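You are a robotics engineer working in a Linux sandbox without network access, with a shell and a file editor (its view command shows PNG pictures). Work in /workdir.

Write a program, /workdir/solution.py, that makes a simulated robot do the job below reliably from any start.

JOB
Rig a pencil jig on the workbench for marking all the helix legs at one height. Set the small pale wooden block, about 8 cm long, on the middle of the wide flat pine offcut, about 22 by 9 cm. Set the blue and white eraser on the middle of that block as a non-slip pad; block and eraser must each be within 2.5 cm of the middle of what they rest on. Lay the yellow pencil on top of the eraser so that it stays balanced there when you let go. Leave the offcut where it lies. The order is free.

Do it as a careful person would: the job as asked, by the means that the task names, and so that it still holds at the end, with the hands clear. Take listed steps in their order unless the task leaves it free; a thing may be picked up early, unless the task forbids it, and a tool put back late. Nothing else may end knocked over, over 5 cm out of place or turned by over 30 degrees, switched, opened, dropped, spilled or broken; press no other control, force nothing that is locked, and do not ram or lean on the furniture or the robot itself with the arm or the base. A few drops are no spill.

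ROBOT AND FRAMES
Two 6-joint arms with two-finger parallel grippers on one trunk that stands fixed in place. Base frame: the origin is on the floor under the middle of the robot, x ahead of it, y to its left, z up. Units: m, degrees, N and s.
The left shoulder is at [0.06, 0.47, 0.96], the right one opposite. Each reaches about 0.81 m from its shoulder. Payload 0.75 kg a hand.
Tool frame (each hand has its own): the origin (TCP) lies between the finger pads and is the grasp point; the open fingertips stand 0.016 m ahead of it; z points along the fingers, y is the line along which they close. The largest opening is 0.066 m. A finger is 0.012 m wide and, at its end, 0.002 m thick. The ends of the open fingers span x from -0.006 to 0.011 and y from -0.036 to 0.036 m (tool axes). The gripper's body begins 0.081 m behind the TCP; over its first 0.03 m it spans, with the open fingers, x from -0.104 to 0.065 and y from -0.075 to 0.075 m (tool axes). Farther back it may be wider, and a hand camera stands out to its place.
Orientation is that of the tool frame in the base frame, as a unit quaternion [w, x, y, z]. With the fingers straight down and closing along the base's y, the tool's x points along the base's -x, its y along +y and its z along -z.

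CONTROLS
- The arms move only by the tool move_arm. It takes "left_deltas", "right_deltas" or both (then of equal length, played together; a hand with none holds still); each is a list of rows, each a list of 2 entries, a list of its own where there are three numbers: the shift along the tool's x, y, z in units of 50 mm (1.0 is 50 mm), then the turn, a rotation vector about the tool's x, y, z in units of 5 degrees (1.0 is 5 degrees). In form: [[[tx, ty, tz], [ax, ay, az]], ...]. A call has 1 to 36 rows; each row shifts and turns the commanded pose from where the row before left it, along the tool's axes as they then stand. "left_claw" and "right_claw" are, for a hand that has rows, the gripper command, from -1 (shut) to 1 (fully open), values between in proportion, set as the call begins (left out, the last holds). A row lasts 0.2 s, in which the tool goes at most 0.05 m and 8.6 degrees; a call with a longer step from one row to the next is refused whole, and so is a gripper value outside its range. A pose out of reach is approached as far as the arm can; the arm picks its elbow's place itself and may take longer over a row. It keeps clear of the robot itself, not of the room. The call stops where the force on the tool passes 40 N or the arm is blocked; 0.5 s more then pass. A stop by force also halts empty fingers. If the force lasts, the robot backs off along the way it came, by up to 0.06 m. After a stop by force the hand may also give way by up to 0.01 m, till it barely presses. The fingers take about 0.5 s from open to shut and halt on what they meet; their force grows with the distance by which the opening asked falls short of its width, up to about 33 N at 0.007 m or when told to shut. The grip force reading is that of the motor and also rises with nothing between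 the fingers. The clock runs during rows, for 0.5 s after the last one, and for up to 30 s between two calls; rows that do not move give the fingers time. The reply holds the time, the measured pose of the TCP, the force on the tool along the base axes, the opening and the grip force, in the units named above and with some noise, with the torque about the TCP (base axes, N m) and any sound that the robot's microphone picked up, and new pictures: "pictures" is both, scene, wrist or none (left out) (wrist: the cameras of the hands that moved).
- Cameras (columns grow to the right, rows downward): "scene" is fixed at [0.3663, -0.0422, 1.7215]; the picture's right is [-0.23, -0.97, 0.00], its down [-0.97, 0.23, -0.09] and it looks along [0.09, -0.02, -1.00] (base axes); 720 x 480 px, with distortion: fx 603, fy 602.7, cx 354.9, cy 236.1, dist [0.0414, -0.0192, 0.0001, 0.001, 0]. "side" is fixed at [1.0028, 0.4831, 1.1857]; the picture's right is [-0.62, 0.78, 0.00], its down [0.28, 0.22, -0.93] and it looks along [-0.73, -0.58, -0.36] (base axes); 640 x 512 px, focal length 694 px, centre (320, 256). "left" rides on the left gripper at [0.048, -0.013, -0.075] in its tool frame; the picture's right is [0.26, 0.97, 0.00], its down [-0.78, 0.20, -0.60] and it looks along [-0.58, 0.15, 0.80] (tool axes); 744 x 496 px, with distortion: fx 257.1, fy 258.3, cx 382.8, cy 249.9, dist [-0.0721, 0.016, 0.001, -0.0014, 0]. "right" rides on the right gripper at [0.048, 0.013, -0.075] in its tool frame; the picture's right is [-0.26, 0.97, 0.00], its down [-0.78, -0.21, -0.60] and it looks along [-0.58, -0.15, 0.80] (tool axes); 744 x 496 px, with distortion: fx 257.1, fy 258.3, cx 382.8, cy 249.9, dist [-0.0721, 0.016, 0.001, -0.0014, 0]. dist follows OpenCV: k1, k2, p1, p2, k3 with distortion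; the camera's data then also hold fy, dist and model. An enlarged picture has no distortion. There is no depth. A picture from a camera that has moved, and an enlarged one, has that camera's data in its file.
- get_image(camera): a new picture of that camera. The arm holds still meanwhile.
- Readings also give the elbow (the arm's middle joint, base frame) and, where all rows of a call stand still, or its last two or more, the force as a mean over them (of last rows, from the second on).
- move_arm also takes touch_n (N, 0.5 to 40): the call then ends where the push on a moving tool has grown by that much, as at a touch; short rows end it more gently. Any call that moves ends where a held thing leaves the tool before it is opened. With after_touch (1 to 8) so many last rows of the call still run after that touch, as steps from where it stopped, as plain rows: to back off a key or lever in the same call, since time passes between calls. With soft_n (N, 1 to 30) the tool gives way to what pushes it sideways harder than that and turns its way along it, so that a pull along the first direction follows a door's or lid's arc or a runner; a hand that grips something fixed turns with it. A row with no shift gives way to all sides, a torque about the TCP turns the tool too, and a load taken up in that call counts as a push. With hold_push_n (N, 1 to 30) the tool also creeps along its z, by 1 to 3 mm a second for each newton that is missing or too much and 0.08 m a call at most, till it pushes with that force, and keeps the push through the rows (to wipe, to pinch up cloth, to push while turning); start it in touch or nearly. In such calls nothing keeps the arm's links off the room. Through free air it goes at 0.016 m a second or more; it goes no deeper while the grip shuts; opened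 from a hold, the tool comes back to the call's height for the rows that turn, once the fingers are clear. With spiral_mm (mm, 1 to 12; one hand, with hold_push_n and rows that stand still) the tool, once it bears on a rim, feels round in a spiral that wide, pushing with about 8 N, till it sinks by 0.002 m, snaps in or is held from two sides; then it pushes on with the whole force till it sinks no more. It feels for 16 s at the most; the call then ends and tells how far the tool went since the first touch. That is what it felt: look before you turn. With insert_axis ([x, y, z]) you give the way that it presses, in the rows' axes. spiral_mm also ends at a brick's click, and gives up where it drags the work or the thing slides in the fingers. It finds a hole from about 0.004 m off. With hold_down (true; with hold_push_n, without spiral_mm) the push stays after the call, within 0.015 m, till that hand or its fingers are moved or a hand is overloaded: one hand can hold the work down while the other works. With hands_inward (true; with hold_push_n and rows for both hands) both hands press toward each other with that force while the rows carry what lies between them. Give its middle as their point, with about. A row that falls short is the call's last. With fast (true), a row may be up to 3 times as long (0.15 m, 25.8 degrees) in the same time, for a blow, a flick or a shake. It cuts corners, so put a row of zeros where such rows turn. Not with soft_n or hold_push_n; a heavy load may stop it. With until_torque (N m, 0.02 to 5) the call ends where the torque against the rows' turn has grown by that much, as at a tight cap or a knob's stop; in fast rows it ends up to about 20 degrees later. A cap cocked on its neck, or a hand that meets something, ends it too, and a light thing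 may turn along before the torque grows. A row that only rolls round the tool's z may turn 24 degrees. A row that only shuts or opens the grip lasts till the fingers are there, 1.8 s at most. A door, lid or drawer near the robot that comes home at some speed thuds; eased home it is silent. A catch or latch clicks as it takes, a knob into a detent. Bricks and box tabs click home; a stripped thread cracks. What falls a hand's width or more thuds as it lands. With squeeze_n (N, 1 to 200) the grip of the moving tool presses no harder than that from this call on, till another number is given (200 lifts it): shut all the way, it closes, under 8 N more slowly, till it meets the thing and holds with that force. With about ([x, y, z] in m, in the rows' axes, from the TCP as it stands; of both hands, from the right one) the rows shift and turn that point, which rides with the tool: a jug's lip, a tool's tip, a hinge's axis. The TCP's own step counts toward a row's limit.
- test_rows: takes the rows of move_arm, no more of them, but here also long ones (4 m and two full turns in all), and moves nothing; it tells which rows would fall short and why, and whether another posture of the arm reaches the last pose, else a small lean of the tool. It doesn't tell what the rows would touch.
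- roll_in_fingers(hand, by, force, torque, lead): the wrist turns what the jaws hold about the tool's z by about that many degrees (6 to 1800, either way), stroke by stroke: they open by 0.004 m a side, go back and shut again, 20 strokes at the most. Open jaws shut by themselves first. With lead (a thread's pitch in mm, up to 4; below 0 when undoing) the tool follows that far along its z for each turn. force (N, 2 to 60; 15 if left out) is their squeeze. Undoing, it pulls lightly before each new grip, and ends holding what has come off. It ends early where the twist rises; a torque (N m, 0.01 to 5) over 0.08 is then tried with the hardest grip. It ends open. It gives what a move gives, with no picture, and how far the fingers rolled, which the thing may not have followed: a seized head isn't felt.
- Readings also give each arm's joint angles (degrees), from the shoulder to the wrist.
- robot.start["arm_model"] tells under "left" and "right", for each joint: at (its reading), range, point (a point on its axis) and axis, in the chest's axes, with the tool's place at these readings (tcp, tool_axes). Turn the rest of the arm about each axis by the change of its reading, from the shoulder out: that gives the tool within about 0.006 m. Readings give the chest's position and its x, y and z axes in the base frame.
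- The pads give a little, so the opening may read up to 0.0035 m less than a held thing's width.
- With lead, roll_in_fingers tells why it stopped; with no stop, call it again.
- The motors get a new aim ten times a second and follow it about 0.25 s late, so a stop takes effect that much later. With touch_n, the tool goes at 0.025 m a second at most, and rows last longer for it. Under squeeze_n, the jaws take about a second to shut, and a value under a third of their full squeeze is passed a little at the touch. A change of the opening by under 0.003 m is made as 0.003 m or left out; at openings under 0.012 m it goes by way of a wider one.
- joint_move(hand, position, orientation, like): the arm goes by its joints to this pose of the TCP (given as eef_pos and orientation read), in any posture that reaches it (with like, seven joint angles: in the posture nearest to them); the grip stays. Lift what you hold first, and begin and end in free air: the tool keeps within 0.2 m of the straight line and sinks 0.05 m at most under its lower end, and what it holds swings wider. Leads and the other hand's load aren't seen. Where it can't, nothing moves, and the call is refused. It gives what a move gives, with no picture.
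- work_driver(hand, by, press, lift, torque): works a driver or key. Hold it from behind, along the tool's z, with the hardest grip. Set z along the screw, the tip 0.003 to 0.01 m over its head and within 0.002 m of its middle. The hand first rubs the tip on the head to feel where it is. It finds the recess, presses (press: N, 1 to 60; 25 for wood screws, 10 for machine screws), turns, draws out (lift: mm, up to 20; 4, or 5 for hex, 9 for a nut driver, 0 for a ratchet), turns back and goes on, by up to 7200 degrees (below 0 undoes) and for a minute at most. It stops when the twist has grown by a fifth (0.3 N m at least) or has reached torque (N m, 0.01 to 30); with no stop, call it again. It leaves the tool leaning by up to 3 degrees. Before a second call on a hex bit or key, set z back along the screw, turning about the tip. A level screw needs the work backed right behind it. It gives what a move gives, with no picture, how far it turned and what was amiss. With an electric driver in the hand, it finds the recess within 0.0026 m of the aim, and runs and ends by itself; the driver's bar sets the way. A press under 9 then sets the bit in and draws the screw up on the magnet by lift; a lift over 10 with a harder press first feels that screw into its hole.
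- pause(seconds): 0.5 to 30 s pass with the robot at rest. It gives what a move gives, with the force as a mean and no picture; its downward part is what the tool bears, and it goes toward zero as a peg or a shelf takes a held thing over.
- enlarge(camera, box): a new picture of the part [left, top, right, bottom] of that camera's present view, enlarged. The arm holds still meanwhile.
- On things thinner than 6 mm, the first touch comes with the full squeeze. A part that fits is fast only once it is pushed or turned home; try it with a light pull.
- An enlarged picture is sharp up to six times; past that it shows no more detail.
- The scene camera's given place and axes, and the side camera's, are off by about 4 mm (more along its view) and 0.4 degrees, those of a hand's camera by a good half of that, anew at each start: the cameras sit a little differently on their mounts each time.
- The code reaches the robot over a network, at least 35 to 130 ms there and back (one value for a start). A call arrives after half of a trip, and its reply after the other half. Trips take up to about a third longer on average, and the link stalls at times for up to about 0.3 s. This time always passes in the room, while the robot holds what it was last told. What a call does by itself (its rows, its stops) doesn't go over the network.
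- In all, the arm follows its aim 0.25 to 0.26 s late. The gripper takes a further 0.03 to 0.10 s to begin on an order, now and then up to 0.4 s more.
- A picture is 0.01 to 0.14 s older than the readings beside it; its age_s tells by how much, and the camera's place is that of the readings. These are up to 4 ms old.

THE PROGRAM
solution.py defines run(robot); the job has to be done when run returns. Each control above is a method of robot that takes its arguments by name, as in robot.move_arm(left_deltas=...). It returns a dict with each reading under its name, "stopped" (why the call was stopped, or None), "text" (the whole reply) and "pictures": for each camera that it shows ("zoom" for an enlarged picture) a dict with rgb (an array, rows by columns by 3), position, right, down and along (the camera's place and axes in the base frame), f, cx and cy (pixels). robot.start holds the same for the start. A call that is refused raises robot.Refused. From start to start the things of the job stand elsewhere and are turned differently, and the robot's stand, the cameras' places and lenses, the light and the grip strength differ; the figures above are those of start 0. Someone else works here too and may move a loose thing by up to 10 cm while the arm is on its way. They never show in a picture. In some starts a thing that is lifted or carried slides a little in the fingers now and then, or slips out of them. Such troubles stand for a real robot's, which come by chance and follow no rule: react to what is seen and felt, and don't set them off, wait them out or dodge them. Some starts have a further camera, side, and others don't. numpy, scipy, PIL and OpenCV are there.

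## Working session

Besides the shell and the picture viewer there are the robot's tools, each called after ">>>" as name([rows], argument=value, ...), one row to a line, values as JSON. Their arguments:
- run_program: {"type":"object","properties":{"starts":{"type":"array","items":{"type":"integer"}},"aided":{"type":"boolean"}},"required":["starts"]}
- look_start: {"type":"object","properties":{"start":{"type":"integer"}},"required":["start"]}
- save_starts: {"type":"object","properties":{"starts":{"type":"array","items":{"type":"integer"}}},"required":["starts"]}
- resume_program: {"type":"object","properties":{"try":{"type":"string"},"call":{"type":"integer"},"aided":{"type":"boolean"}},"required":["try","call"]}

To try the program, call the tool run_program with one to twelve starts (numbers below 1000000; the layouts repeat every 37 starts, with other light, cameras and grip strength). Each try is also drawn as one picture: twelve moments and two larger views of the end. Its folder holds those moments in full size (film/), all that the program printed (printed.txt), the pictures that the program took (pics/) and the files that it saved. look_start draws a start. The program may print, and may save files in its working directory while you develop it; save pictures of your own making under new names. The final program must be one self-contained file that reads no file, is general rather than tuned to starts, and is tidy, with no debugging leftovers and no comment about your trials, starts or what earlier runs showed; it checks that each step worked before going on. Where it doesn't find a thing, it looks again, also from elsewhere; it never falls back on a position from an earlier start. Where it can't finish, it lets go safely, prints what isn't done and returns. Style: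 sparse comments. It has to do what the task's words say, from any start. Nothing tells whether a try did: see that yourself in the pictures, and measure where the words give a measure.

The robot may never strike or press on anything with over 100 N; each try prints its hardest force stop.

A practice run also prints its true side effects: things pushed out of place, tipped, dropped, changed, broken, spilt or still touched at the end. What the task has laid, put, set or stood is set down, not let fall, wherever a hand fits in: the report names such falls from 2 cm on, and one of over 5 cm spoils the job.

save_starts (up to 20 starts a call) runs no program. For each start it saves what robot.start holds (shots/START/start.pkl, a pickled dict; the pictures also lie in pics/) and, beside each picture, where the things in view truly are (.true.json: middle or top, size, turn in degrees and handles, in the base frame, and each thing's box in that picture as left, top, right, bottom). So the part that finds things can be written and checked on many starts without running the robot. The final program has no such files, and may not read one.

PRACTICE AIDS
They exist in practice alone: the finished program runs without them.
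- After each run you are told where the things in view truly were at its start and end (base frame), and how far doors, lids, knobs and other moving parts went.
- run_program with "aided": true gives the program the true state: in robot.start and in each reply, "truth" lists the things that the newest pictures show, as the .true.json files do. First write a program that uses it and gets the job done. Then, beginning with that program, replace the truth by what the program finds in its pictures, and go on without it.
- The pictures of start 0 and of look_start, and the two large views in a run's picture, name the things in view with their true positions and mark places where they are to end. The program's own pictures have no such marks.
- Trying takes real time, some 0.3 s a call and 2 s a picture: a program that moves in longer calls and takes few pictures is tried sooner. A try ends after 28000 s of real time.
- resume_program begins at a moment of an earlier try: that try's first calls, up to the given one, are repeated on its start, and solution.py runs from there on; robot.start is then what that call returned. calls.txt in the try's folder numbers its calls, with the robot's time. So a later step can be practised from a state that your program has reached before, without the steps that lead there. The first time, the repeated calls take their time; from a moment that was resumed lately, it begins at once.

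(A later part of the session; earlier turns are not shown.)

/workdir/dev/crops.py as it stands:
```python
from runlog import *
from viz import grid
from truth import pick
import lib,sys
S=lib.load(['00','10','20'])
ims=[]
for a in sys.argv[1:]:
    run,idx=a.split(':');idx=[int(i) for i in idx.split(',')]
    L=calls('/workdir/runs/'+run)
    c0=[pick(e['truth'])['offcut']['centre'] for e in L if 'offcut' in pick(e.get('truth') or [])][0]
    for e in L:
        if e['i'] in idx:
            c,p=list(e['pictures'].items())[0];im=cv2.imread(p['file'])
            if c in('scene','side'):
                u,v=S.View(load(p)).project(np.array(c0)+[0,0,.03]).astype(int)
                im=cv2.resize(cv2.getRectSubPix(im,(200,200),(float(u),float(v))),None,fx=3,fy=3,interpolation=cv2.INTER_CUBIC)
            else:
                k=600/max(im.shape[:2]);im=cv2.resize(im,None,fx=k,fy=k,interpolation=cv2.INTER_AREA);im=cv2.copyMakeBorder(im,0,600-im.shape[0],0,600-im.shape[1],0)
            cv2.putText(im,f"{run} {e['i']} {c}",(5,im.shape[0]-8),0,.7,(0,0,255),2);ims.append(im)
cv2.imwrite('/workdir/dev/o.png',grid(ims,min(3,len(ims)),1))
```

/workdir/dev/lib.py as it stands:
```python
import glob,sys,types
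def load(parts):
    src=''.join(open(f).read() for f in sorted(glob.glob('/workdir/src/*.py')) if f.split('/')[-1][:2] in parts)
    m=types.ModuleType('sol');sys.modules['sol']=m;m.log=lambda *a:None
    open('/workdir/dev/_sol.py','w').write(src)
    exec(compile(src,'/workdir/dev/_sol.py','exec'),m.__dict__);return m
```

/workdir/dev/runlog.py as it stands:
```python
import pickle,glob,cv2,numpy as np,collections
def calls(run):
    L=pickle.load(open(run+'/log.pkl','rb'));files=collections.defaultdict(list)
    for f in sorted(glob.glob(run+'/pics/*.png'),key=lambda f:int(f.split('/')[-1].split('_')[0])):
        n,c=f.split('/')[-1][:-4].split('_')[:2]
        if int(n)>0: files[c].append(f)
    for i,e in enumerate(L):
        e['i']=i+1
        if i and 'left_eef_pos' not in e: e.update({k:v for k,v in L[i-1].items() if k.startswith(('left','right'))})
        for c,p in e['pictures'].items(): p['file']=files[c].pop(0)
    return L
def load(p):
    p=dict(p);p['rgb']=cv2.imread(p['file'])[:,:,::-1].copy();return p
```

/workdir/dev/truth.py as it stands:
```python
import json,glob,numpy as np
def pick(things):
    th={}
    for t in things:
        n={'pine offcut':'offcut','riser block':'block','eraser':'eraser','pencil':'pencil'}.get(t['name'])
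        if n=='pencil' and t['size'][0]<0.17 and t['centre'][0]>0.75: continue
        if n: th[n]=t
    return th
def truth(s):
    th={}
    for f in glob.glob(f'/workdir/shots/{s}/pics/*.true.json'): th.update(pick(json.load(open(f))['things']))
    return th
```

```bash
cd /workdir; cat runs/008_start15/log.txt | cut -c1-220 | head -190
```

```text
[1 3]   go left err [-1.  -0.4  1.4] reach 0.337 lag [-0.38  0.45  0.39  0.71 -0.44 -0.55] sag [ 0.  -0.7  0.   0.   0.   0. ] [1.5, -1.4, 7.6] 0.0659
[2 5]   go right err [-2.8  0.1  3.6] reach 0.337 lag [-0.1  -0.41  0.11  0.38 -0.34 -0.31] sag [ 0.  -0.7  0.   0.   0.   0. ] [11.6, -3.5, 4.1] 0.0659
[3 5]   find pencil 0.6
[3 5]   find eraser 1.49
[3 5]   guess offcut 1.12
[3 5]   find offcut 0.79
[3 5]   guess block 1.15
[3 5]   find block 0.78
[3 5]   find eraser 1.49
[3 5]   find pencil 0.6
[3 5] SURVEY offcut [0.54  0.139 0.81 ] 4 on bench [5, 3, 1] | block [ 0.616 -0.048  0.819] 0 on bench [4, 3, 0] | eraser [0.505 0.057 0.806] 360 on bench [4, 3, 0] | pencil [0.513 0.31  0.804] 163 on bench [6, 2, 1]
[3 5]   cost 13.652904780684885
[3 5] PLAN block right heading 15 skew 15 tilt 43 0.066 -> [ 0.455 -0.025  0.8  ] 105.0 False cross -79
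[5 12]   go right err [  1.3  -2.4 -11.1] reach 0.563 lag [ 0.03 -0.32 -0.63  1.2  -0.03 -0.78] sag [-0.16 -0.02 -0.17  0.32 -0.17 -0.26] [-17.2, -18.9, 0.0] 0.0659
[6 12] LOOK block rot [ 1.3 -0.  -0. ] t [ -6.8 -13.   -2.7] off 0.68 era nan pen nan blo 0.66 
[7 14]   go right err [ -0.2  -3.5 -13.1] reach 0.561 lag [-0.12 -0.39  0.13  1.02 -0.56 -0.15] sag [-0.13 -0.62 -0.23  1.05 -0.19 -0.66] [-0.6, 0.4, 5.2] 0.0659
[8 15]   go right err [-0.6 -1.  -7.9] reach 0.561 lag [ 0.16 -3.23 -0.19  1.16 -0.52 -0.11] sag [-0.03 -1.27 -0.25  1.12 -0.39 -0.27] [9.1, 9.4, -6.9] 0.0659
[9 15] LOOK block rot [ 1.9  2.  -0.6] t [ -3.  -14.4  -3.9] off 0.69 era nan pen nan blo 0.56 
[10 17]   go right err [-0.4 -0.4  3.8] reach 0.559 lag [-0.16  0.09 -0.66  1.39 -0.07 -0.51] sag [ 0.   -1.91 -0.28  1.08 -0.37 -0.23] [0.7, 1.9, 5.9] 0.0659
[11 17] LOOK block rot [ 2.4  1.1 -2.8] t [ -0.4 -15.1  -5.7] off 0.73 era nan pen nan blo 0.60 
[12 19]   go right err [ 1.4  0.2 -0.5] reach 0.561 lag [-0.   -0.14 -0.79  0.74 -0.05  0.3 ] sag [ 0.   -1.23 -0.75  1.36 -0.09 -0.47] [-13.4, -11.0, 5.1] 0.0659
[13 19] LOOK block rot [ 1.4  1.9 -2.1] t [ -2.2 -14.6  -3.5] off nan era nan pen nan blo 0.63 
[14 20]   lower [ 4.  -0.5  5.2] [ 0.15 -0.44  0.23  1.24 -0.42 -0.5 ] [-2.8, -3.6, 4.0]
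[15 21]   lower [ 3.  -1.1  2.1] [ 0.25 -0.53  0.25  0.93 -0.51 -0.13] [4.3, 4.3, 4.7]
[16 22]   lower [ 2.8 -1.   1. ] [ 0.29 -0.54  0.29  1.03 -0.39 -0.07] [3.3, 3.1, 5.1]
[17 23]   lower [ 1.3 -2.3 -2.6] [ 0.36 -0.45 -0.21  1.16 -0.14 -0.16] [1.5, 1.5, 4.5]
[18 24]   lower [ 0.7 -1.4 -2.6] [ 0.27 -0.45  0.06  1.2  -0.36 -0.29] [4.6, 3.6, 4.9]
[18 24]   contact None
[19 26]   grip 0.0376 [ 0.  -0.8 -4.3]
[20 28]   go right err [-1.1  0.6 -4.1] reach 0.564 lag [ 0.11 -3.08 -0.83  1.    0.05 -0.17] sag [ 0.09 -1.37 -0.54  0.89  0.03  0.18] [1.6, -0.9, -9.0] 0.0376
[21 34]   go right err [ 1.2 -0.3  2.7] reach 0.535 lag [-0.17 -2.64 -0.25  1.38  0.53 -0.39] sag [ 0.03 -1.76 -0.47  0.86 -0.06 -0.05] [7.6, 7.4, -6.9] 0.0376
[22 34] LOOK None rot [ 3.1 -1.1 -4.5] t [-3.  -8.8  6. ] off 0.77 era 0.74 pen nan held [ 13.4   4.6 -14.9] [0.076 0.038 0.038]
[23 36]   go right err [1.5 0.1 3.9] reach 0.529 lag [-0.19  0.08  0.01  1.85  0.26 -0.91] sag [-0.01 -1.49 -0.58  1.23  0.36 -0.27] [2.7, 2.4, 5.4] 0.0376
[24 36] LOOK None rot [ 2.8  0.5 -3.6] t [-0.4 -8.2  7.2] off 0.82 era nan pen nan held [ 13.    5.6 -14.6] [0.076 0.038 0.038]
[25 38]   go right err [ 0.3  0.  -0.7] reach 0.528 lag [-0.18 -0.    0.02  1.81  0.33 -0.62] sag [-0.03 -1.11 -0.39  1.7   0.4  -0.79] [2.7, 2.5, 4.8] 0.0376
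[26 38]   lower [ 0.5  0.  33.9] [-0.2   0.09 -0.18  1.75  0.61 -0.69] [0.6, 0.7, 5.6]
[27 39]   lower [ 0.2 -0.4 31.3] [-0.15 -0.03 -0.12  1.73  0.4  -0.51] [3.2, 1.8, 4.7]
[28 40]   lower [-0.1 -0.6 29.2] [-0.14 -0.04 -0.11  1.75  0.29 -0.64] [-1.2, -0.7, 4.8]
[29 41]   lower [-0.1 -0.7 27.5] [-0.08  0.01 -0.3   1.42  0.38 -0.45] [-0.7, -0.6, 5.3]
[30 42]   lower [-0.2 -0.6 26. ] [-0.09  0.06 -0.29  1.45  0.36 -0.5 ] [0.0, 0.0, 4.4]
[31 42]   lower [ 0.1 -0.3 25. ] [-0.06  0.07 -0.2   1.32  0.28 -0.45] [-0.4, -0.8, 5.3]
[32 43]   lower [ 0.6 -0.6 24.1] [ 0.    0.18 -0.22  1.28  0.25 -0.4 ] [-3.1, -2.0, 5.2]
[33 44]   lower [ 0.8 -0.4 23.2] [-0.03  0.31 -0.28  1.32  0.38 -0.41] [-0.2, -0.5, 6.4]
[34 45]   lower [ 1.2 -0.5 22.1] [ 0.03  0.38 -0.26  1.25  0.33 -0.26] [0.3, 0.0, 6.2]
[35 45]   lower [ 1.4 -0.7 21.1] [ 0.09  0.45 -0.3   1.09  0.27 -0.12] [-1.7, -2.2, 8.4]
[36 46]   lower [ 1.8 -0.4 21.1] [ 0.1   0.63 -0.26  1.06  0.23 -0.25] [2.1, 1.0, 8.8]
[37 47]   lower [ 1.9 -0.2 21.1] [ 0.12  0.73 -0.12  1.1  -0.02 -0.44] [-3.5, -5.0, 11.1]
[37 47]   contact -3.9
[38 48]   ease -1.0 [ 0.05 -1.45 -0.28  1.47  0.53 -0.58] [4.5, 3.1, -2.4]
[39 48]   ease -0.9 [ 0.05 -1.6  -0.2   1.52  0.44 -0.48] [3.0, 2.7, -3.0]
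[40 49]   ease -0.8 [ 0.05 -1.72 -0.2   1.52  0.43 -0.5 ] [2.7, 2.0, -4.7]
[41 50]   ease -0.1 [ 0.1  -1.87 -0.25  0.96  0.4   0.19] [10.9, 6.9, -5.5]
[41 50]   release [ 2.   0.7 -2.7]
[42 50]   true before release block [0.448, -0.024, 0.82] [0.076, 0.038, 0.038]
[44 54]   go right err [ 0.2 -0.1 -1.7] reach 0.532 lag [ 0.24 -2.69 -0.57  1.23  0.38  0.02] sag [-0.03 -1.15 -0.38  1.67  0.46 -0.61] [-0.8, -0.2, -9.0] 0.0542
[45 56]   go right err [-2.2  1.7  0.3] reach 0.547 lag [-0.08 -2.34 -1.2   1.28  1.02 -0.13] sag [ 0.08 -1.5  -0.26  1.38  0.31 -0.1 ] [0.4, 0.4, -9.1] 0.0542
[46 62]   go right err [-0.9  3.7 11.4] reach 0.337 lag [-0.4  -0.46 -0.07  0.39  0.58 -0.24] sag [-0.11 -1.3  -0.8   1.41  0.85 -0.19] [12.4, -1.7, 1.1] 0.0542
[47 62]   find pencil 0.6
[47 62]   find eraser 1.54
[47 62]   guess offcut 1.11
[47 62]   find offcut 0.79
[47 62]   guess block 1.15
[47 62]   find block 0.8
[47 62]   find eraser 1.54
[47 62]   find pencil 0.6
[47 62] SURVEY offcut [0.54  0.139 0.81 ] 4 on bench [5, 3, 1] | block [ 0.452 -0.021  0.819] 108 on bench [4, 3, 0] | eraser [0.505 0.058 0.806] 360 on bench [4, 4, 0] | pencil [0.513 0.31  0.804] 163 on bench [6, 2, 1]
[47 62]   cost 0.35354158331557783
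[47 62] PLAN block left heading -72 skew 0 tilt 28 0.066 -> [0.5398 0.1391 0.819 ] -22.5 True cross -26
[49 70]   go left err [-1.5 -0.5 -1.8] reach 0.540 lag [-0.18  0.34 -0.42 -0.28 -0.17  0.37] sag [-0.33 -0.26 -0.    0.56 -0.27 -0.43] [-17.7, 19.0, -2.9] 0.0659
[50 70] LOOK block rot [-0.2 -0.2  3.6] t [ -4.7 -12.1  -1.9] off nan era 0.62 pen nan blo 0.77 
[51 72]   go left err [-1.5 -0.3 -5.8] reach 0.551 lag [-0.09  0.37 -0.44 -0.34 -0.4  -0.01] sag [-0.14 -0.33 -0.02 -0.13 -0.31  0.25] [-16.1, 19.7, 0.7] 0.0659
[52 72] LOOK block rot [-0.6 -1.4  3.7] t [ -6.6 -13.   -3.1] off nan era 0.64 pen nan blo 0.60 
[53 74]   go left err [ 0.1 -0.3 -2.1] reach 0.547 lag [-0.11  0.15  0.97 -0.7  -0.98  0.62] sag [-0.01 -0.63 -0.04 -0.35 -0.26  0.11] [5.6, -5.6, 5.1] 0.0659
[54 74] LOOK block rot [-1.2 -1.6  3.6] t [ -6.  -13.   -3.6] off nan era 0.58 pen nan blo 0.60 
[55 76]   go left err [ 0.2  0.4 -1.5] reach 0.546 lag [ 0.03  0.2   1.01 -1.14 -0.94  0.96] sag [ 0.   -0.91  0.57 -0.55 -0.81  0.5 ] [4.8, -5.6, 4.7] 0.0659
[56 76] LOOK block rot [-1.2 -1.5  3.6] t [ -5.8 -13.   -3.6] off nan era 0.57 pen nan blo 0.59 
[57 77]   lower [0.3 0.1 6.4] [ 0.1   0.18  1.06 -1.27 -0.94  1.11] [4.5, -5.4, 5.4]
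[58 78]   lower [-0.8 -1.1  4.6] [ 0.08  0.25  0.76 -0.32 -0.51  0.5 ] [4.4, -5.9, 5.7]
[59 79]   lower [-0.8 -1.2  2.8] [ 0.09  0.14  1.01 -0.42 -0.79  0.54] [2.9, -4.4, 4.9]
[60 80]   lower [-0.8 -0.8  1.3] [ 0.1   0.3   0.73 -0.52 -0.54  0.68] [4.3, -6.3, 6.0]
[61 80]   lower [-0.8 -1.  -0.2] [ 0.13  0.21  0.98 -0.65 -0.82  0.85] [2.9, -4.8, 5.6]
[61 80]   contact None
[62 83]   grip 0.0372 [-1.2 -1.1 -0.9]
[63 84]   go left err [-1.3 -0.2 -4.1] reach 0.553 lag [ 0.09 -2.47 -0.15 -0.34 -0.27  0.13] sag [ 0.04 -0.99  0.61 -0.99 -0.79  0.84] [-3.8, 3.0, -9.5] 0.0372
[64 87]   go left err [-0.5 -1.1  4.2] reach 0.500 lag [ 0.06 -2.03  0.69  0.84 -0.47 -0.74] sag [ 0.04 -1.22  0.25 -0.49 -0.44  0.25] [18.8, -14.5, -4.5] 0.0372
[65 87] LOOK offcut rot [-2.1 -1.7  2.7] t [ -3.7 -13.1   0.8] off 0.77 era 0.66 pen 0.57 held [-2.5  9.3 -9.5] [0.076 0.038 0.038]
[66 89]   go left err [-0.2  0.6  0.8] reach 0.505 lag [-0.13  0.34 -0.19  0.36 -0.8  -0.22] sag [-0.05 -0.96  0.29  0.69 -0.48 -0.62] [-12.2, 11.1, 1.7] 0.0372
[67 89] LOOK offcut rot [-2.3 -2.1  2.6] t [ -4.5 -13.8   1.1] off 0.76 era 0.66 pen 0.58 held [-2.  10.1 -9. ] [0.076 0.038 0.038]
[68 91]   go left err [ 0.5 -0.6  0.5] reach 0.502 lag [-0.06  0.4   0.47  0.05 -0.4  -0.08] sag [ 0.   -0.84  0.21  0.4  -0.63 -0.31] [1.1, -0.5, 5.3] 0.0372
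[69 92]   lower [ 0.4 -0.5 35. ] [-0.03  0.32  0.62  0.09 -0.71 -0.15] [1.2, 0.8, 5.1]
[70 93]   lower [ 0.9 -0.9 33.6] [-0.03  0.31  0.68  0.19 -0.59 -0.21] [3.8, -3.0, 6.4]
[71 94]   lower [ 0.6 -0.9 32.2] [ 0.03  0.46  0.49  0.03 -0.42 -0.05] [4.2, -1.6, 5.8]
[72 94]   lower [ 0.3 -0.8 28.4] [ 0.02  0.2   0.7   0.25 -0.71 -0.32] [1.1, 0.1, 5.0]
[73 95]   lower [ 0.7 -1.1 27.9] [ 0.04  0.36  0.63  0.17 -0.51 -0.28] [4.4, -2.9, 6.0]
[74 96]   lower [ 0.6 -0.9 26.3] [ 0.05  0.41  0.6   0.12 -0.54 -0.11] [5.5, -2.7, 5.7]
[75 97]   lower [ 0.6 -1.  24.9] [ 0.09  0.51  0.5  -0.05 -0.42  0.02] [5.0, -3.7, 7.3]
[76 98]   lower [ 0.8 -1.1 24.8] [ 0.05  0.67  0.58  0.24 -0.54 -0.38] [2.9, -2.5, 5.4]
[77 98]   lower [ 1.1 -1.5 23.8] [ 0.1   0.72  0.66  0.12 -0.58 -0.28] [-6.9, 6.2, 5.9]
[78 99]   lower [ 1.1 -1.5 23.7] [ 0.12  0.89  0.73  0.12 -0.8  -0.19] [0.0, 0.6, 8.9]
[78 99]   contact -0.3
[79 100]   ease -2.1 [ 0.12 -1.12  0.34  0.13 -0.5  -0.17] [1.3, -0.4, -2.4]
[80 101]   ease -1.9 [ 0.12 -1.21  0.36  0.12 -0.74 -0.18] [-2.6, 4.1, -3.8]
[81 102]   ease -1.7 [ 0.14 -1.36  0.42  0.18 -0.74  0.04] [-0.5, -1.4, -3.4]
[82 102]   ease -1.5 [ 0.1  -1.44  0.37  0.36 -0.66 -0.11] [-1.4, 1.4, -4.6]
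[83 103]   ease -1.4 [ 0.11 -1.54  0.34  0.38 -0.62 -0.26] [-1.3, 0.7, -6.0]
[84 104]   ease -1.3 [ 0.11 -1.67  0.4   0.38 -0.87 -0.27] [3.1, -3.8, -3.7]
[85 105]   ease -0.8 [ 0.1  -1.79  0.44  0.43 -0.73 -0.31] [8.0, -7.2, -4.2]
[86 105]   ease -0.5 [ 0.1  -1.89  0.45  0.44 -0.77 -0.33] [6.4, -5.4, -5.4]
[87 106]   ease -0.5 [ 0.09 -2.    0.47  0.58 -0.92 -0.44] [-2.0, 2.1, -7.1]
[88 107]   ease 0.3 [ 0.09 -2.11  0.47  0.29 -0.64 -0.35] [10.6, -9.0, -6.0]
[88 107]   release [ 1.6 -1.8  1.3]
[89 107]   true before release block [0.537, 0.133, 0.841] [0.076, 0.038, 0.038]
[91 111]   go left err [ 0.5 -0.2 -0.7] reach 0.509 lag [ 0.15 -2.13 -0.14 -0.36 -0.22  0.43] sag [ 0.05 -0.79  0.13  0.12 -0.39 -0.1 ] [-2.3, 2.6, -9.9] 0.0542
[92 112]   go left err [-0.2 -0.2  0.6] reach 0.526 lag [ 0.18 -2.1  -0.13 -0.37 -0.32  0.45] sag [ 0.09 -0.95  0.21 -0.21 -0.39  0.31] [-1.8, 1.8, -9.1] 0.0542
[93 116]   go left err [-1.4 -1.4  5.3] reach 0.337 lag [-0.06 -0.83  0.48  0.45 -0.29  0.02] sag [ 0.11 -0.93  0.25 -0.22 -0.45  0.33] [14.0, 0.2, 2.9] 0.0542
[94 116]   find pencil 0.6
[94 116]   find eraser 1.55
[94 116]   guess offcut 1.1
[94 116]   find offcut 0.77
[94 116]   guess block 0.74
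[94 116]   find block 0.64
[94 116]   find eraser 1.55
[94 116]   find pencil 0.6
[94 116] SURVEY offcut [0.54  0.139 0.81 ] 4 on bench [5, 3, 1] | block [0.542 0.136 0.838] 155 on offcut [4, 3, 0] | eraser [0.505 0.058 0.806] 359 on bench [4, 4, 0] | pencil [0.513 0.31  0.804] 163 on bench [6, 2, 1]
[94 116]   cost 4.987219345132171
[94 116] PLAN eraser left heading -1 skew 0 tilt 22 0.042 -> [0.5416 0.1357 0.857 ] -30.0 True cross -5
[96 123]   go left err [-0.1 -1.4 -1.9] reach 0.560 lag [ 0.04  0.02  0.27 -0.15 -0.61  0.03] sag [-0.09 -0.16  0.15  0.3  -0.46  0.07] [-17.3, 22.9, -5.5] 0.0422
[97 123] LOOK eraser rot [-2.6 -2.7  3.1] t [ -3.6 -13.    0.9] off 0.73 blo 0.58 pen 0.65 era 0.62 
[98 126]   go left err [ 0.4  1.  -6.4] reach 0.579 lag [ 0.13 -0.02  0.34  0.19 -0.59 -0.55] sag [ 0.08 -0.48  0.46 -0.06 -0.65  0.12] [-22.4, 26.0, -1.8] 0.0422
[99 126] LOOK eraser rot [-2.1 -3.   3.4] t [ -3.6 -14.   -0.4] off 0.65 blo 0.58 pen 0.67 era 0.61 
[100 128]   go left err [ 0.2  0.  -2.7] reach 0.572 lag [-0.17 -2.05  1.06  0.2  -0.73 -0.55] sag [ 0.02 -0.92  0.63  0.04 -0.72 -0.43] [19.6, -22.0, -1.4] 0.0422
[101 128] LOOK eraser rot [-2.  -4.1  3.1] t [ -4.1 -14.3  -1.2] off 0.71 blo nan pen 0.68 era 0.57 
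[102 130]   go left err [-0.9 -0.2 -3.6] reach 0.568 lag [-0.08 -0.28  1.23  0.21 -0.88 -0.43] sag [-0.01 -1.08  0.66  0.05 -0.62 -0.43] [7.2, -8.5, 3.7] 0.0422
[103 130] LOOK eraser rot [-2.  -3.2  3.1] t [ -3.7 -14.3  -1.7] off 0.67 blo 0.71 pen 0.67 era 0.57 
[104 131]   lower [ 0.1 -1.3 23.8] [-0.06  0.03  1.09  0.21 -0.68 -0.32] [2.6, -1.7, 4.3]
[105 132]   lower [-0.5 -0.6 20.2] [-0.04 -0.23  1.33  0.26 -1.07 -0.52] [-8.3, 9.9, 3.8]
[106 133]   lower [-0.5 -0.6 20.2] [-0.   -0.06  1.35  0.19 -1.22 -0.52] [-15.4, 19.1, 5.7]
[107 134]   lower [-0.4 -0.8 20.1] [-0.01  0.08  1.45  0.31 -1.37 -0.65] [4.9, -7.0, 8.8]
[108 134]   lower [-0.3 -1.  20.1] [ 0.06  0.13  1.69  0.17 -1.7  -0.76] [1.6, -2.8, 9.7]
[108 134]   contact 4.2
[109 135]   ease -1.8 [ 0.09 -1.69  1.05  0.07 -0.94 -0.4 ] [-3.3, 4.9, -3.2]
[110 136]   ease -1.1 [ 0.08 -1.85  1.29  0.24 -1.2  -0.55] [8.7, -11.7, -2.1]
[111 137]   ease -1.7 [ 0.08 -1.82  0.8   0.15 -0.45 -0.45] [12.3, -15.2, -4.2]
[112 138]   ease -1.6 [ 0.05 -1.95  0.85  0.28 -0.55 -0.55] [11.7, -14.6, -4.2]
[113 138]   ease -1.4 [ 0.08 -2.08  0.92  0.27 -0.91 -0.48] [-2.3, 2.8, -6.1]
[114 139]   ease -1.0 [ 0.1  -2.19  0.94  0.21 -0.78 -0.42] [7.3, -8.8, -5.4]
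[115 140]   ease -0.9 [ 0.05 -2.41  1.16  0.37 -0.96 -0.59] [0.2, 0.2, -6.5]
[116 141]   ease -0.6 [ 0.03 -2.44  1.02  0.37 -0.92 -0.58] [12.0, -16.2, -4.6]
[117 142]   ease -0.4 [ 0.03 -2.59  1.1   0.38 -0.98 -0.61] [12.1, -16.5, -5.6]
[118 142]   ease 0.0 [ 0.03 -2.59  0.93  0.37 -0.93 -0.6 ] [2.6, -3.1, -7.9]
[119 144]   grip 0.021 [ 0.6 -1.6  6.7]
[120 147]   go left err [-0.8 -0.2 -1.8] reach 0.583 lag [ 0.01 -2.55  0.17  0.26 -0.38 -0.38] sag [ 0.04 -1.34  0.83  0.06 -0.71 -0.36] [-4.3, 3.3, -10.2] 0.021
[121 149]   go left err [0.2 0.5 2.5] reach 0.529 lag [ 0.13 -2.18  0.73  0.08 -0.51  0.25] sag [ 0.02 -1.33  0.57  0.27 -0.55 -0.44] [21.9, -15.7, 0.1] 0.021
[122 149] LOOK block rot [-1.4 -1.9  3.5] t [ -2.4 -10.8  -0.9] off 0.73 blo 0.63 pen 0.45 held [ -2.8   7.5 -19.5] [0.062 0.022 0.012]
[123 151]   go left err [-1.   0.4  0.4] reach 0.532 lag [-0.06  0.38 -0.5   0.04 -0.27  0.28] sag [-0.01 -1.11  0.43  0.23 -0.42  0.13] [-18.0, 14.7, -0.3] 0.021
[124 151] LOOK block rot [-1.4 -2.   3.5] t [ -3.  -11.5  -1.1] off 0.73 blo 0.56 pen 0.54 held [ -2.5   7.9 -18.9] [0.062 0.022 0.012]
[125 153]   go left err [ 1.  -0.4  2.2] reach 0.527 lag [-0.1   0.28  0.92 -0.1  -0.96  0.17] sag [ 0.06 -0.8  -0.1   0.03 -0.23  0.29] [4.8, -3.8, 5.9] 0.021
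[126 154]   lower [ 0.6 -0.3 35.8] [-0.08  0.3   0.67 -0.09 -0.7   0.21] [6.0, -3.6, 5.4]
[127 155]   lower [ 0.7 -0.5 34.4] [-0.1   0.37  0.63  0.03 -0.57  0.15] [5.6, -2.7, 6.7]
[128 156]   lower [ 1.1 -0.8 32.5] [-0.1   0.25  0.84  0.06 -0.68  0.14] [4.0, -2.8, 5.6]
[129 156]   lower [ 1.1 -1.2 30.7] [-0.06  0.2   0.97  0.07 -0.76  0.17] [5.6, -3.0, 5.4]
[130 157]   lower [ 1.4 -1.2 29.8] [-0.09  0.36  0.84  0.12 -0.53  0.13] [11.5, -8.0, 9.3]
[131 158]   lower [ 1.6 -1.4 29.8] [-0.09  0.44  1.08  0.16 -0.84  0.08] [8.0, -4.9, 9.9]
[132 159]   lower [ 1.8 -1.6 29.6] [-0.11  0.63  1.02  0.23 -0.72 -0.08] [5.7, -3.3, 9.9]
[132 159]   contact 4.8
[133 160]   ease -1.2 [ 0.04 -1.16  0.65 -0.13 -0.66  0.4 ] [14.0, -10.3, 1.6]
[134 160]   ease -1.0 [ 0.04 -1.28  0.66 -0.13 -0.69  0.39] [9.3, -8.0, -2.0]
[135 161]   ease -1.2 [ 0.02 -1.46  0.78  0.   -0.95  0.31] [-3.7, 2.9, -4.9]
[136 162]   ease -1.0 [ 0.06 -1.58  0.8  -0.02 -0.99  0.35] [7.9, -6.1, -1.2]
[137 163]   ease -0.9 [ 0.04 -1.67  0.75  0.13 -0.93  0.26] [6.3, -5.8, -2.4]
[138 163]   ease -0.7 [ 0.03 -1.81  0.79  0.14 -0.97  0.24] [4.1, -4.1, -4.7]
[139 164]   ease -0.7 [ 0.04 -1.9   0.73  0.13 -0.94  0.26] [0.8, -1.2, -5.6]
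[140 165]   ease -0.2 [ 0.02 -2.02  0.75  0.13 -0.71  0.35] [16.9, -14.1, -2.9]
[140 165]   release [ 1.7 -2.3  5.9]
[141 165]   true before release eraser [0.54, 0.13, 0.864] [0.062, 0.022, 0.012]
[143 169]   go left err [-0.3  0.  -2.8] reach 0.537 lag [ 0.13 -2.23 -0.07 -0.12 -0.4   0.42] sag [ 0.04 -0.86  0.52  0.03 -0.79  0.26] [-3.9, 1.8, -9.2] 0.038
[144 170]   go left err [0.1 0.1 0. ] reach 0.546 lag [ 0.11 -2.24 -0.06 -0.12 -0.4   0.4 ] sag [ 0.05 -1.05  0.33  0.03 -0.57  0.3 ] [-2.9, 0.8, -9.1] 0.038
[145 174]   go left err [-1.6 -1.1  4.7] reach 0.337 lag [-0.22 -0.58  0.08  0.75  0.27 -0.27] sag [ 0.04 -1.05  0.34  0.03 -0.57  0.28] [14.9, 0.9, 2.4] 0.038
[146 174]   find pencil 0.59
[146 174]   find eraser 1.54
[146 174]   guess offcut 1.08
[146 174]   find offcut 0.77
[146 174]   guess block 0.44
[146 174]   find None -inf
[146 174]   find eraser 1.53
[146 174]   find pencil 0.59
[147 174]   find None -inf
[147 174]   find eraser 1.4
[147 174]   guess block 0.37
[147 174]   find None -inf
```

```bash
cd /workdir; for s in 13 14 20; do echo == $s; grep -n -E "SURVEY|PLAN|Trouble|STOPPED|find|guess" runs/008_start$s/log.txt | cut -c1-250 | grep -v "find pencil 0\.[56]" | head -75; done
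```

```text
== 13
3:[3 6]   find pencil 0.45
4:[3 6]   find eraser 1.45
5:[3 6]   guess offcut 1.16
6:[3 6]   find offcut 0.82
7:[3 6]   guess block 1.15
8:[3 6]   find block 0.81
9:[3 6]   find eraser 1.45
10:[3 6]   find pencil 0.45
11:[3 6] SURVEY offcut [0.544 0.07  0.81 ] 130 on bench [6, -2, 1] | block [ 0.619 -0.077  0.819] -0 on bench [5, -2, 0] | eraser [ 0.63  -0.125  0.806] 360 on bench [5, -1, 0] | pencil [0.606 0.308 0.804] 5 on bench [8, -6, 1]
13:[3 6] PLAN block right heading 5 skew 5 tilt 49 0.06 -> [0.5442 0.0698 0.819 ] 37.5 True cross 88
55:[44 59]   find pencil 0.44
56:[44 59]   find eraser 1.53
57:[44 59]   guess offcut 1.06
58:[44 59]   find offcut 0.79
59:[44 59]   guess block 0.6
60:[44 59]   find block 0.56
61:[44 59]   find eraser 1.53
62:[44 59]   find pencil 0.44
63:[44 59] SURVEY offcut [0.544 0.07  0.81 ] 130 on bench [6, -2, 1] | block [ 0.577 -0.011  0.838] 129 on offcut [38, -79, 0] | eraser [ 0.63  -0.125  0.806] 360 on bench [5, -1, 0] | pencil [0.605 0.308 0.804] 5 on bench [7, -6, 1]
65:[44 59] PLAN block left heading -46 skew 5 tilt 43 0.066 -> [0.5442 0.0698 0.819 ] -60.0 True cross -10
68:Trouble: the block isn't where it was.
70:[49 72]   find pencil 0.44
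71:[49 72]   find eraser 1.53
72:[49 72]   guess offcut 1.06
73:[49 72]   find offcut 0.79
74:[49 72]   guess block 0.59
75:[49 72]   find block 0.56
76:[49 72]   find eraser 1.53
77:[49 72]   find pencil 0.44
78:[49 72] SURVEY offcut [0.544 0.07  0.81 ] 130 on bench [6, -2, 1] | block [0.544 0.064 0.838] 35 on offcut [5, -4, 0] | eraser [ 0.63  -0.125  0.806] 360 on bench [5, -1, 0] | pencil [0.605 0.308 0.804] 5 on bench [7, -6, 1]
80:[49 72] PLAN eraser right heading -0 skew 0 tilt 46 0.056 -> [0.5445 0.0642 0.857 ] 30.0 True cross -5
128:[96 132]   find pencil 0.44
129:[96 132]   find eraser 1.45
130:[96 132]   guess offcut 0.19
131:[96 132]   find None -inf
132:[96 132]   guess block 0.3
133:[96 132]   find None -inf
134:[96 132]   find eraser 1.45
135:[96 132]   find pencil 0.44
136:[97 132]   find None -inf
137:[97 132]   find eraser 0.89
138:[97 132]   guess offcut 0.22
139:[97 132]   find None -inf
140:[97 132]   guess block 0.3
141:[97 132]   find None -inf
145:[100 137]   find eraser 0.9
146:[100 137]   guess offcut 0.21
147:[100 137]   find None -inf
148:[100 137]   guess block 0.45
149:[100 137]   find None -inf
152:[103 141]   find None -inf
153:[103 141]   find eraser 1.27
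154:[103 141]   guess offcut 0.29
155:[103 141]   find None -inf
156:[103 141]   guess block 0.46
157:[103 141]   find block 0.33
161:[107 149]   find None -inf
162:[107 149]   find None -inf
163:[107 149]   guess offcut 0.09
164:[107 149]   find None -inf
167:[110 152]   find None -inf
168:[110 152]   find eraser 0.89
169:[110 152]   guess offcut 0.36
170:[110 152]   find None -inf
172:[111 158] SURVEY eraser [0.532 0.086 0.806] 29 on bench [-5, 18, -57] | pencil [0.605 0.308 0.804] 5 on bench [7, -6, 1] | block [0.532 0.081 0.819] 84 on bench [-7, 13, -19]
173:Trouble: can't see the offcut.
174:[112 158]   find pencil 0.44
175:[112 158]   find eraser 1.46
176:[112 158]   guess offcut 0.19
177:[112 158]   find None -inf
178:[112 158]   guess block 0.31
179:[112 158]   find None -inf
180:[112 158]   find eraser 1.46
181:[112 158]   find pencil 0.44
182:[113 158]   find None -inf
== 14
4:[3 8]   find eraser 1.53
5:[3 8]   guess offcut 1.07
6:[3 8]   find offcut 0.78
7:[3 8]   guess block 1.04
8:[3 8]   find block 0.75
9:[3 8]   find eraser 1.53
11:[3 8] SURVEY offcut [0.582 0.015 0.81 ] 163 on bench [4, -3, 1] | block [ 0.471 -0.101  0.819] -0 on bench [4, -2, 0] | eraser [ 0.647 -0.116  0.806] 361 on bench [3, -3, 0] | pencil [0.481 0.22  0.804] 2 on bench [3, -4, 1]
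13:[3 8] PLAN block right heading -0 skew 0 tilt 43 0.066 -> [0.5815 0.0147 0.819 ] 45.0 True cross 62
59:[47 63]   find eraser 1.59
60:[47 63]   guess offcut 0.96
61:[47 63]   find offcut 0.74
62:[47 63]   guess block 0.66
63:[47 63]   find block 0.68
64:[47 63]   find eraser 1.59
66:[47 63] SURVEY offcut [0.582 0.015 0.81 ] 163 on bench [4, -3, 1] | block [0.583 0.015 0.838] 45 on offcut [3, -4, 0] | eraser [ 0.647 -0.117  0.806] 361 on bench [3, -4, 0] | pencil [0.481 0.22  0.804] 2 on bench [3, -4, 1]
68:[47 63] PLAN eraser right heading 7 skew 6 tilt 46 0.056 -> [0.5829 0.0155 0.857 ] 45.0 True cross 0
124:[101 124]   find eraser 1.59
125:[101 124]   guess offcut 1.02
126:[101 124]   find offcut 0.75
127:[101 124]   guess block 0.35
128:[101 124]   find None -inf
129:[101 124]   find eraser 1.52
131:[102 124]   find None -inf
132:[102 124]   find eraser 1.43
133:[102 124]   guess block 0.49
134:[102 124]   find None -inf
135:[102 124]   find eraser 1.53
136:[102 124] SURVEY offcut [0.582 0.015 0.81 ] 163 on bench [4, -3, 1] | block [0.583 0.015 0.838] 45 on offcut [3, -4, 0] | eraser [0.585 0.018 0.863] 46 on block [3, -3, 0] | pencil [0.481 0.22  0.804] 2 on bench [3, -4, 1]
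138:[102 124] PLAN pencil left heading 2 skew 0 tilt 19 0.036 -> [0.43 0.1  0.8 ] -90.0 False cross 44
189:[151 185]   find eraser 1.52
190:[151 185]   guess offcut 0.95
191:[151 185]   find offcut 0.75
192:[151 185]   guess block 0.34
193:[151 185]   find None -inf
194:[151 185]   find eraser 1.56
196:[152 185]   find None -inf
197:[152 185]   find eraser 1.42
198:[152 185]   guess block 0.49
199:[152 185]   find None -inf
200:[152 185]   find eraser 1.51
201:[152 185] SURVEY offcut [0.582 0.015 0.81 ] 163 on bench [4, -3, 1] | block [0.583 0.015 0.838] 45 on offcut [3, -4, 0] | eraser [0.585 0.018 0.863] 46 on block [3, -3, 0] | pencil [0.432 0.096 0.804] 89 on bench [4, -3, 1]
203:[152 185] PLAN pencil right heading 82 skew -7 tilt 46 0.036 -> [0.5848 0.0178 0.869 ] 45.0 True cross -1
248:[195 239]   find None -inf
249:[195 239]   guess offcut 0.97
250:[195 239]   find offcut 0.76
251:[195 239]   guess block 0.38
252:[195 239]   find None -inf
253:[195 239]   find None -inf
255:[196 239]   find None -inf
256:[196 239]   find eraser 0.94
257:[196 239]   guess block 0.68
258:[196 239]   find block 0.54
259:[196 239]   find eraser 0.94
260:[196 239] SURVEY offcut [0.582 0.015 0.81 ] 163 on bench [4, -3, 1] | pencil [ 0.585 -0.005  0.823] 45 on offcut [6, -23, -49] | block [ 0.636 -0.067  0.819] 163 on bench [56, -86, -19] | eraser [0.563 0.21  0.806] 45 on bench [-19, 188, -57]
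262:[196 239] PLAN pencil right heading 45 skew 0 tilt 43 0.036 -> [ 0.455 -0.075  0.8  ] 105.0 False cross -58
265:Trouble: the pencil isn't where it was.
268:[201 253]   find None -inf
269:[201 253]   guess offcut 0.96
270:[201 253]   find offcut 0.76
271:[201 253]   guess block 0.37
272:[201 253]   find None -inf
273:[201 253]   find None -inf
275:[202 253]   find None -inf
276:[202 253]   find eraser 0.94
277:[202 253]   guess block 0.67
278:[202 253]   find block 0.54
279:[202 253]   find eraser 0.94
280:[202 253] SURVEY offcut [0.582 0.015 0.81 ] 163 on bench [4, -3, 1] | pencil [ 0.584 -0.005  0.823] 45 on offcut [5, -23, -49] | block [ 0.636 -0.067  0.819] 163 on bench [56, -86, -19] | eraser [0.563 0.21  0.806] 45 on bench [-19, 188, -57]
282:[202 253] PLAN pencil right heading 45 skew 0 tilt 43 0.036 -> [ 0.455 -0.075  0.8  ] 105.0 False cross -58
285:Trouble: the pencil isn't where it was.
288:[207 265]   find None -inf
289:[207 265]   guess offcut 0.97
290:[207 265]   find offcut 0.76
291:[207 265]   guess block 0.38
292:[207 265]   find None -inf
== 20
4:[3 7]   find eraser 1.53
5:[3 7]   guess offcut 1.15
6:[3 7]   find offcut 0.81
7:[3 7]   guess block 1.14
8:[3 7]   find block 0.8
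9:[3 7]   find eraser 1.53
11:[3 7] SURVEY offcut [0.576 0.135 0.81 ] 6 on bench [-3, -2, 1] | block [ 0.447 -0.036  0.819] 0 on bench [-4, -2, 0] | eraser [ 0.567 -0.142  0.806] 360 on bench [-4, -2, 0] | pencil [0.529 0.285 0.804] 141 on bench [-5, 0, 1]
13:[3 7] PLAN block left heading -10 skew -10 tilt 37 0.066 -> [0.5758 0.1349 0.819 ] -22.5 True cross -28
69:[57 66]   find eraser 1.57
70:[57 66]   guess offcut 1.12
71:[57 66]   find offcut 0.8
72:[57 66]   guess block 0.8
73:[57 66]   find block 0.7
74:[57 66]   find eraser 1.57
76:[57 66] SURVEY offcut [0.576 0.135 0.81 ] 6 on bench [-3, -2, 1] | block [0.574 0.135 0.838] 160 on offcut [-3, -3, 0] | eraser [ 0.567 -0.142  0.806] 361 on bench [-4, -2, 0] | pencil [0.529 0.285 0.804] 141 on bench [-5, 0, 1]
78:[57 66] PLAN eraser right heading 1 skew -0 tilt 28 0.056 -> [0.455 0.    0.8  ] 90.0 False cross -70
131:[108 128]   find eraser 1.55
132:[108 128]   guess offcut 1.11
133:[108 128]   find offcut 0.8
134:[108 128]   guess block 0.81
135:[108 128]   find block 0.7
136:[108 128]   find eraser 1.55
138:[108 128] SURVEY offcut [0.576 0.135 0.81 ] 6 on bench [-3, -2, 1] | block [0.574 0.135 0.838] 160 on offcut [-3, -3, 0] | eraser [ 0.455 -0.003  0.806] 89 on bench [-2, -1, 0] | pencil [0.529 0.285 0.804] 141 on bench [-5, 0, 1]
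140:[108 128] PLAN eraser left heading -91 skew -0 tilt 28 0.056 -> [0.5738 0.1354 0.857 ] -22.5 True cross -2
199:[165 190]   find eraser 1.51
200:[165 190]   guess offcut 1.1
201:[165 190]   find offcut 0.8
202:[165 190]   guess block 0.39
203:[165 190]   find None -inf
204:[165 190]   find eraser 1.55
207:[166 190]   find eraser 1.37
208:[166 190]   guess block 0.55
209:[166 190]   find None -inf
210:[166 190]   find eraser 1.61
211:[166 190] SURVEY offcut [0.576 0.135 0.81 ] 6 on bench [-3, -2, 1] | block [0.574 0.135 0.838] 160 on offcut [-3, -3, 0] | eraser [0.576 0.129 0.863] 160 on block [-2, -2, 0] | pencil [0.529 0.285 0.804] 141 on bench [-5, 0, 1]
213:[166 190] PLAN pencil left heading -39 skew -0 tilt 25 0.036 -> [0.5757 0.1295 0.869 ] -22.5 True cross -2
237:Trouble: the eraser isn't where it was.
270:[220 252]   find eraser 1.49
271:[220 252]   guess offcut 1.1
272:[220 252]   find offcut 0.79
273:[220 252]   guess block 0.36
274:[220 252]   find None -inf
275:[220 252]   find eraser 1.56
278:[221 252]   find eraser 1.42
279:[221 252]   guess block 0.52
280:[221 252]   find None -inf
281:[221 252]   find eraser 1.6
282:[221 252] SURVEY offcut [0.576 0.135 0.81 ] 6 on bench [-3, -2, 1] | block [0.574 0.135 0.838] 160 on offcut [-3, -3, 0] | eraser [0.576 0.129 0.863] 160 on block [-2, -2, 0] | pencil [0.529 0.278 0.804] 141 on bench [-4, 0, 1]
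284:[221 252] PLAN pencil left heading -39 skew 0 tilt 25 0.036 -> [0.5758 0.1294 0.869 ] -22.5 True cross -2
339:[274 309]   find None -inf
340:[274 309]   guess offcut 1.02
341:[274 309]   find offcut 0.79
342:[274 309]   guess block 0.43
343:[274 309]   find None -inf
344:[274 309]   find None -inf
347:[275 309]   find None -inf
348:[275 309]   guess block 0.6
349:[275 309]   find block 0.54
350:[275 309]   find None -inf
353:[278 314]   find pencil 0.35
354:[278 314]   find None -inf
355:[278 314]   find None -inf
358:[281 317]   find pencil 0.7
359:[281 317]   find eraser 0.98
360:[281 317]   find eraser 1.08
362:[282 322] SURVEY offcut [0.576 0.135 0.81 ] 6 on bench [-3, -2, 1] | pencil [0.576 0.131 0.823] 158 on offcut [0, 0, -49] | block [0.667 0.09  0.819] 6 on bench [90, -47, -19] | eraser [0.613 0.135 0.825] 160 on offcut [34, 4, -38]
364:[282 322] PLAN pencil left heading 13 skew 35 tilt 31 0.036 -> [0.58  0.275 0.8  ] -30.0 False cross -36
367:Trouble: the pencil isn't where it was.
371:[288 335]   find None -inf
372:[288 335]   guess offcut 1.02
373:[288 335]   find offcut 0.79
374:[288 335]   guess block 0.44
375:[288 335]   find None -inf
376:[288 335]   find None -inf
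379:[289 335]   find None -inf
```

```bash
cd /workdir/dev; python crops.py 008_start13:44,96,97 008_start14:195,196 008_start20:274 && echo ok
```

```text
ok
```

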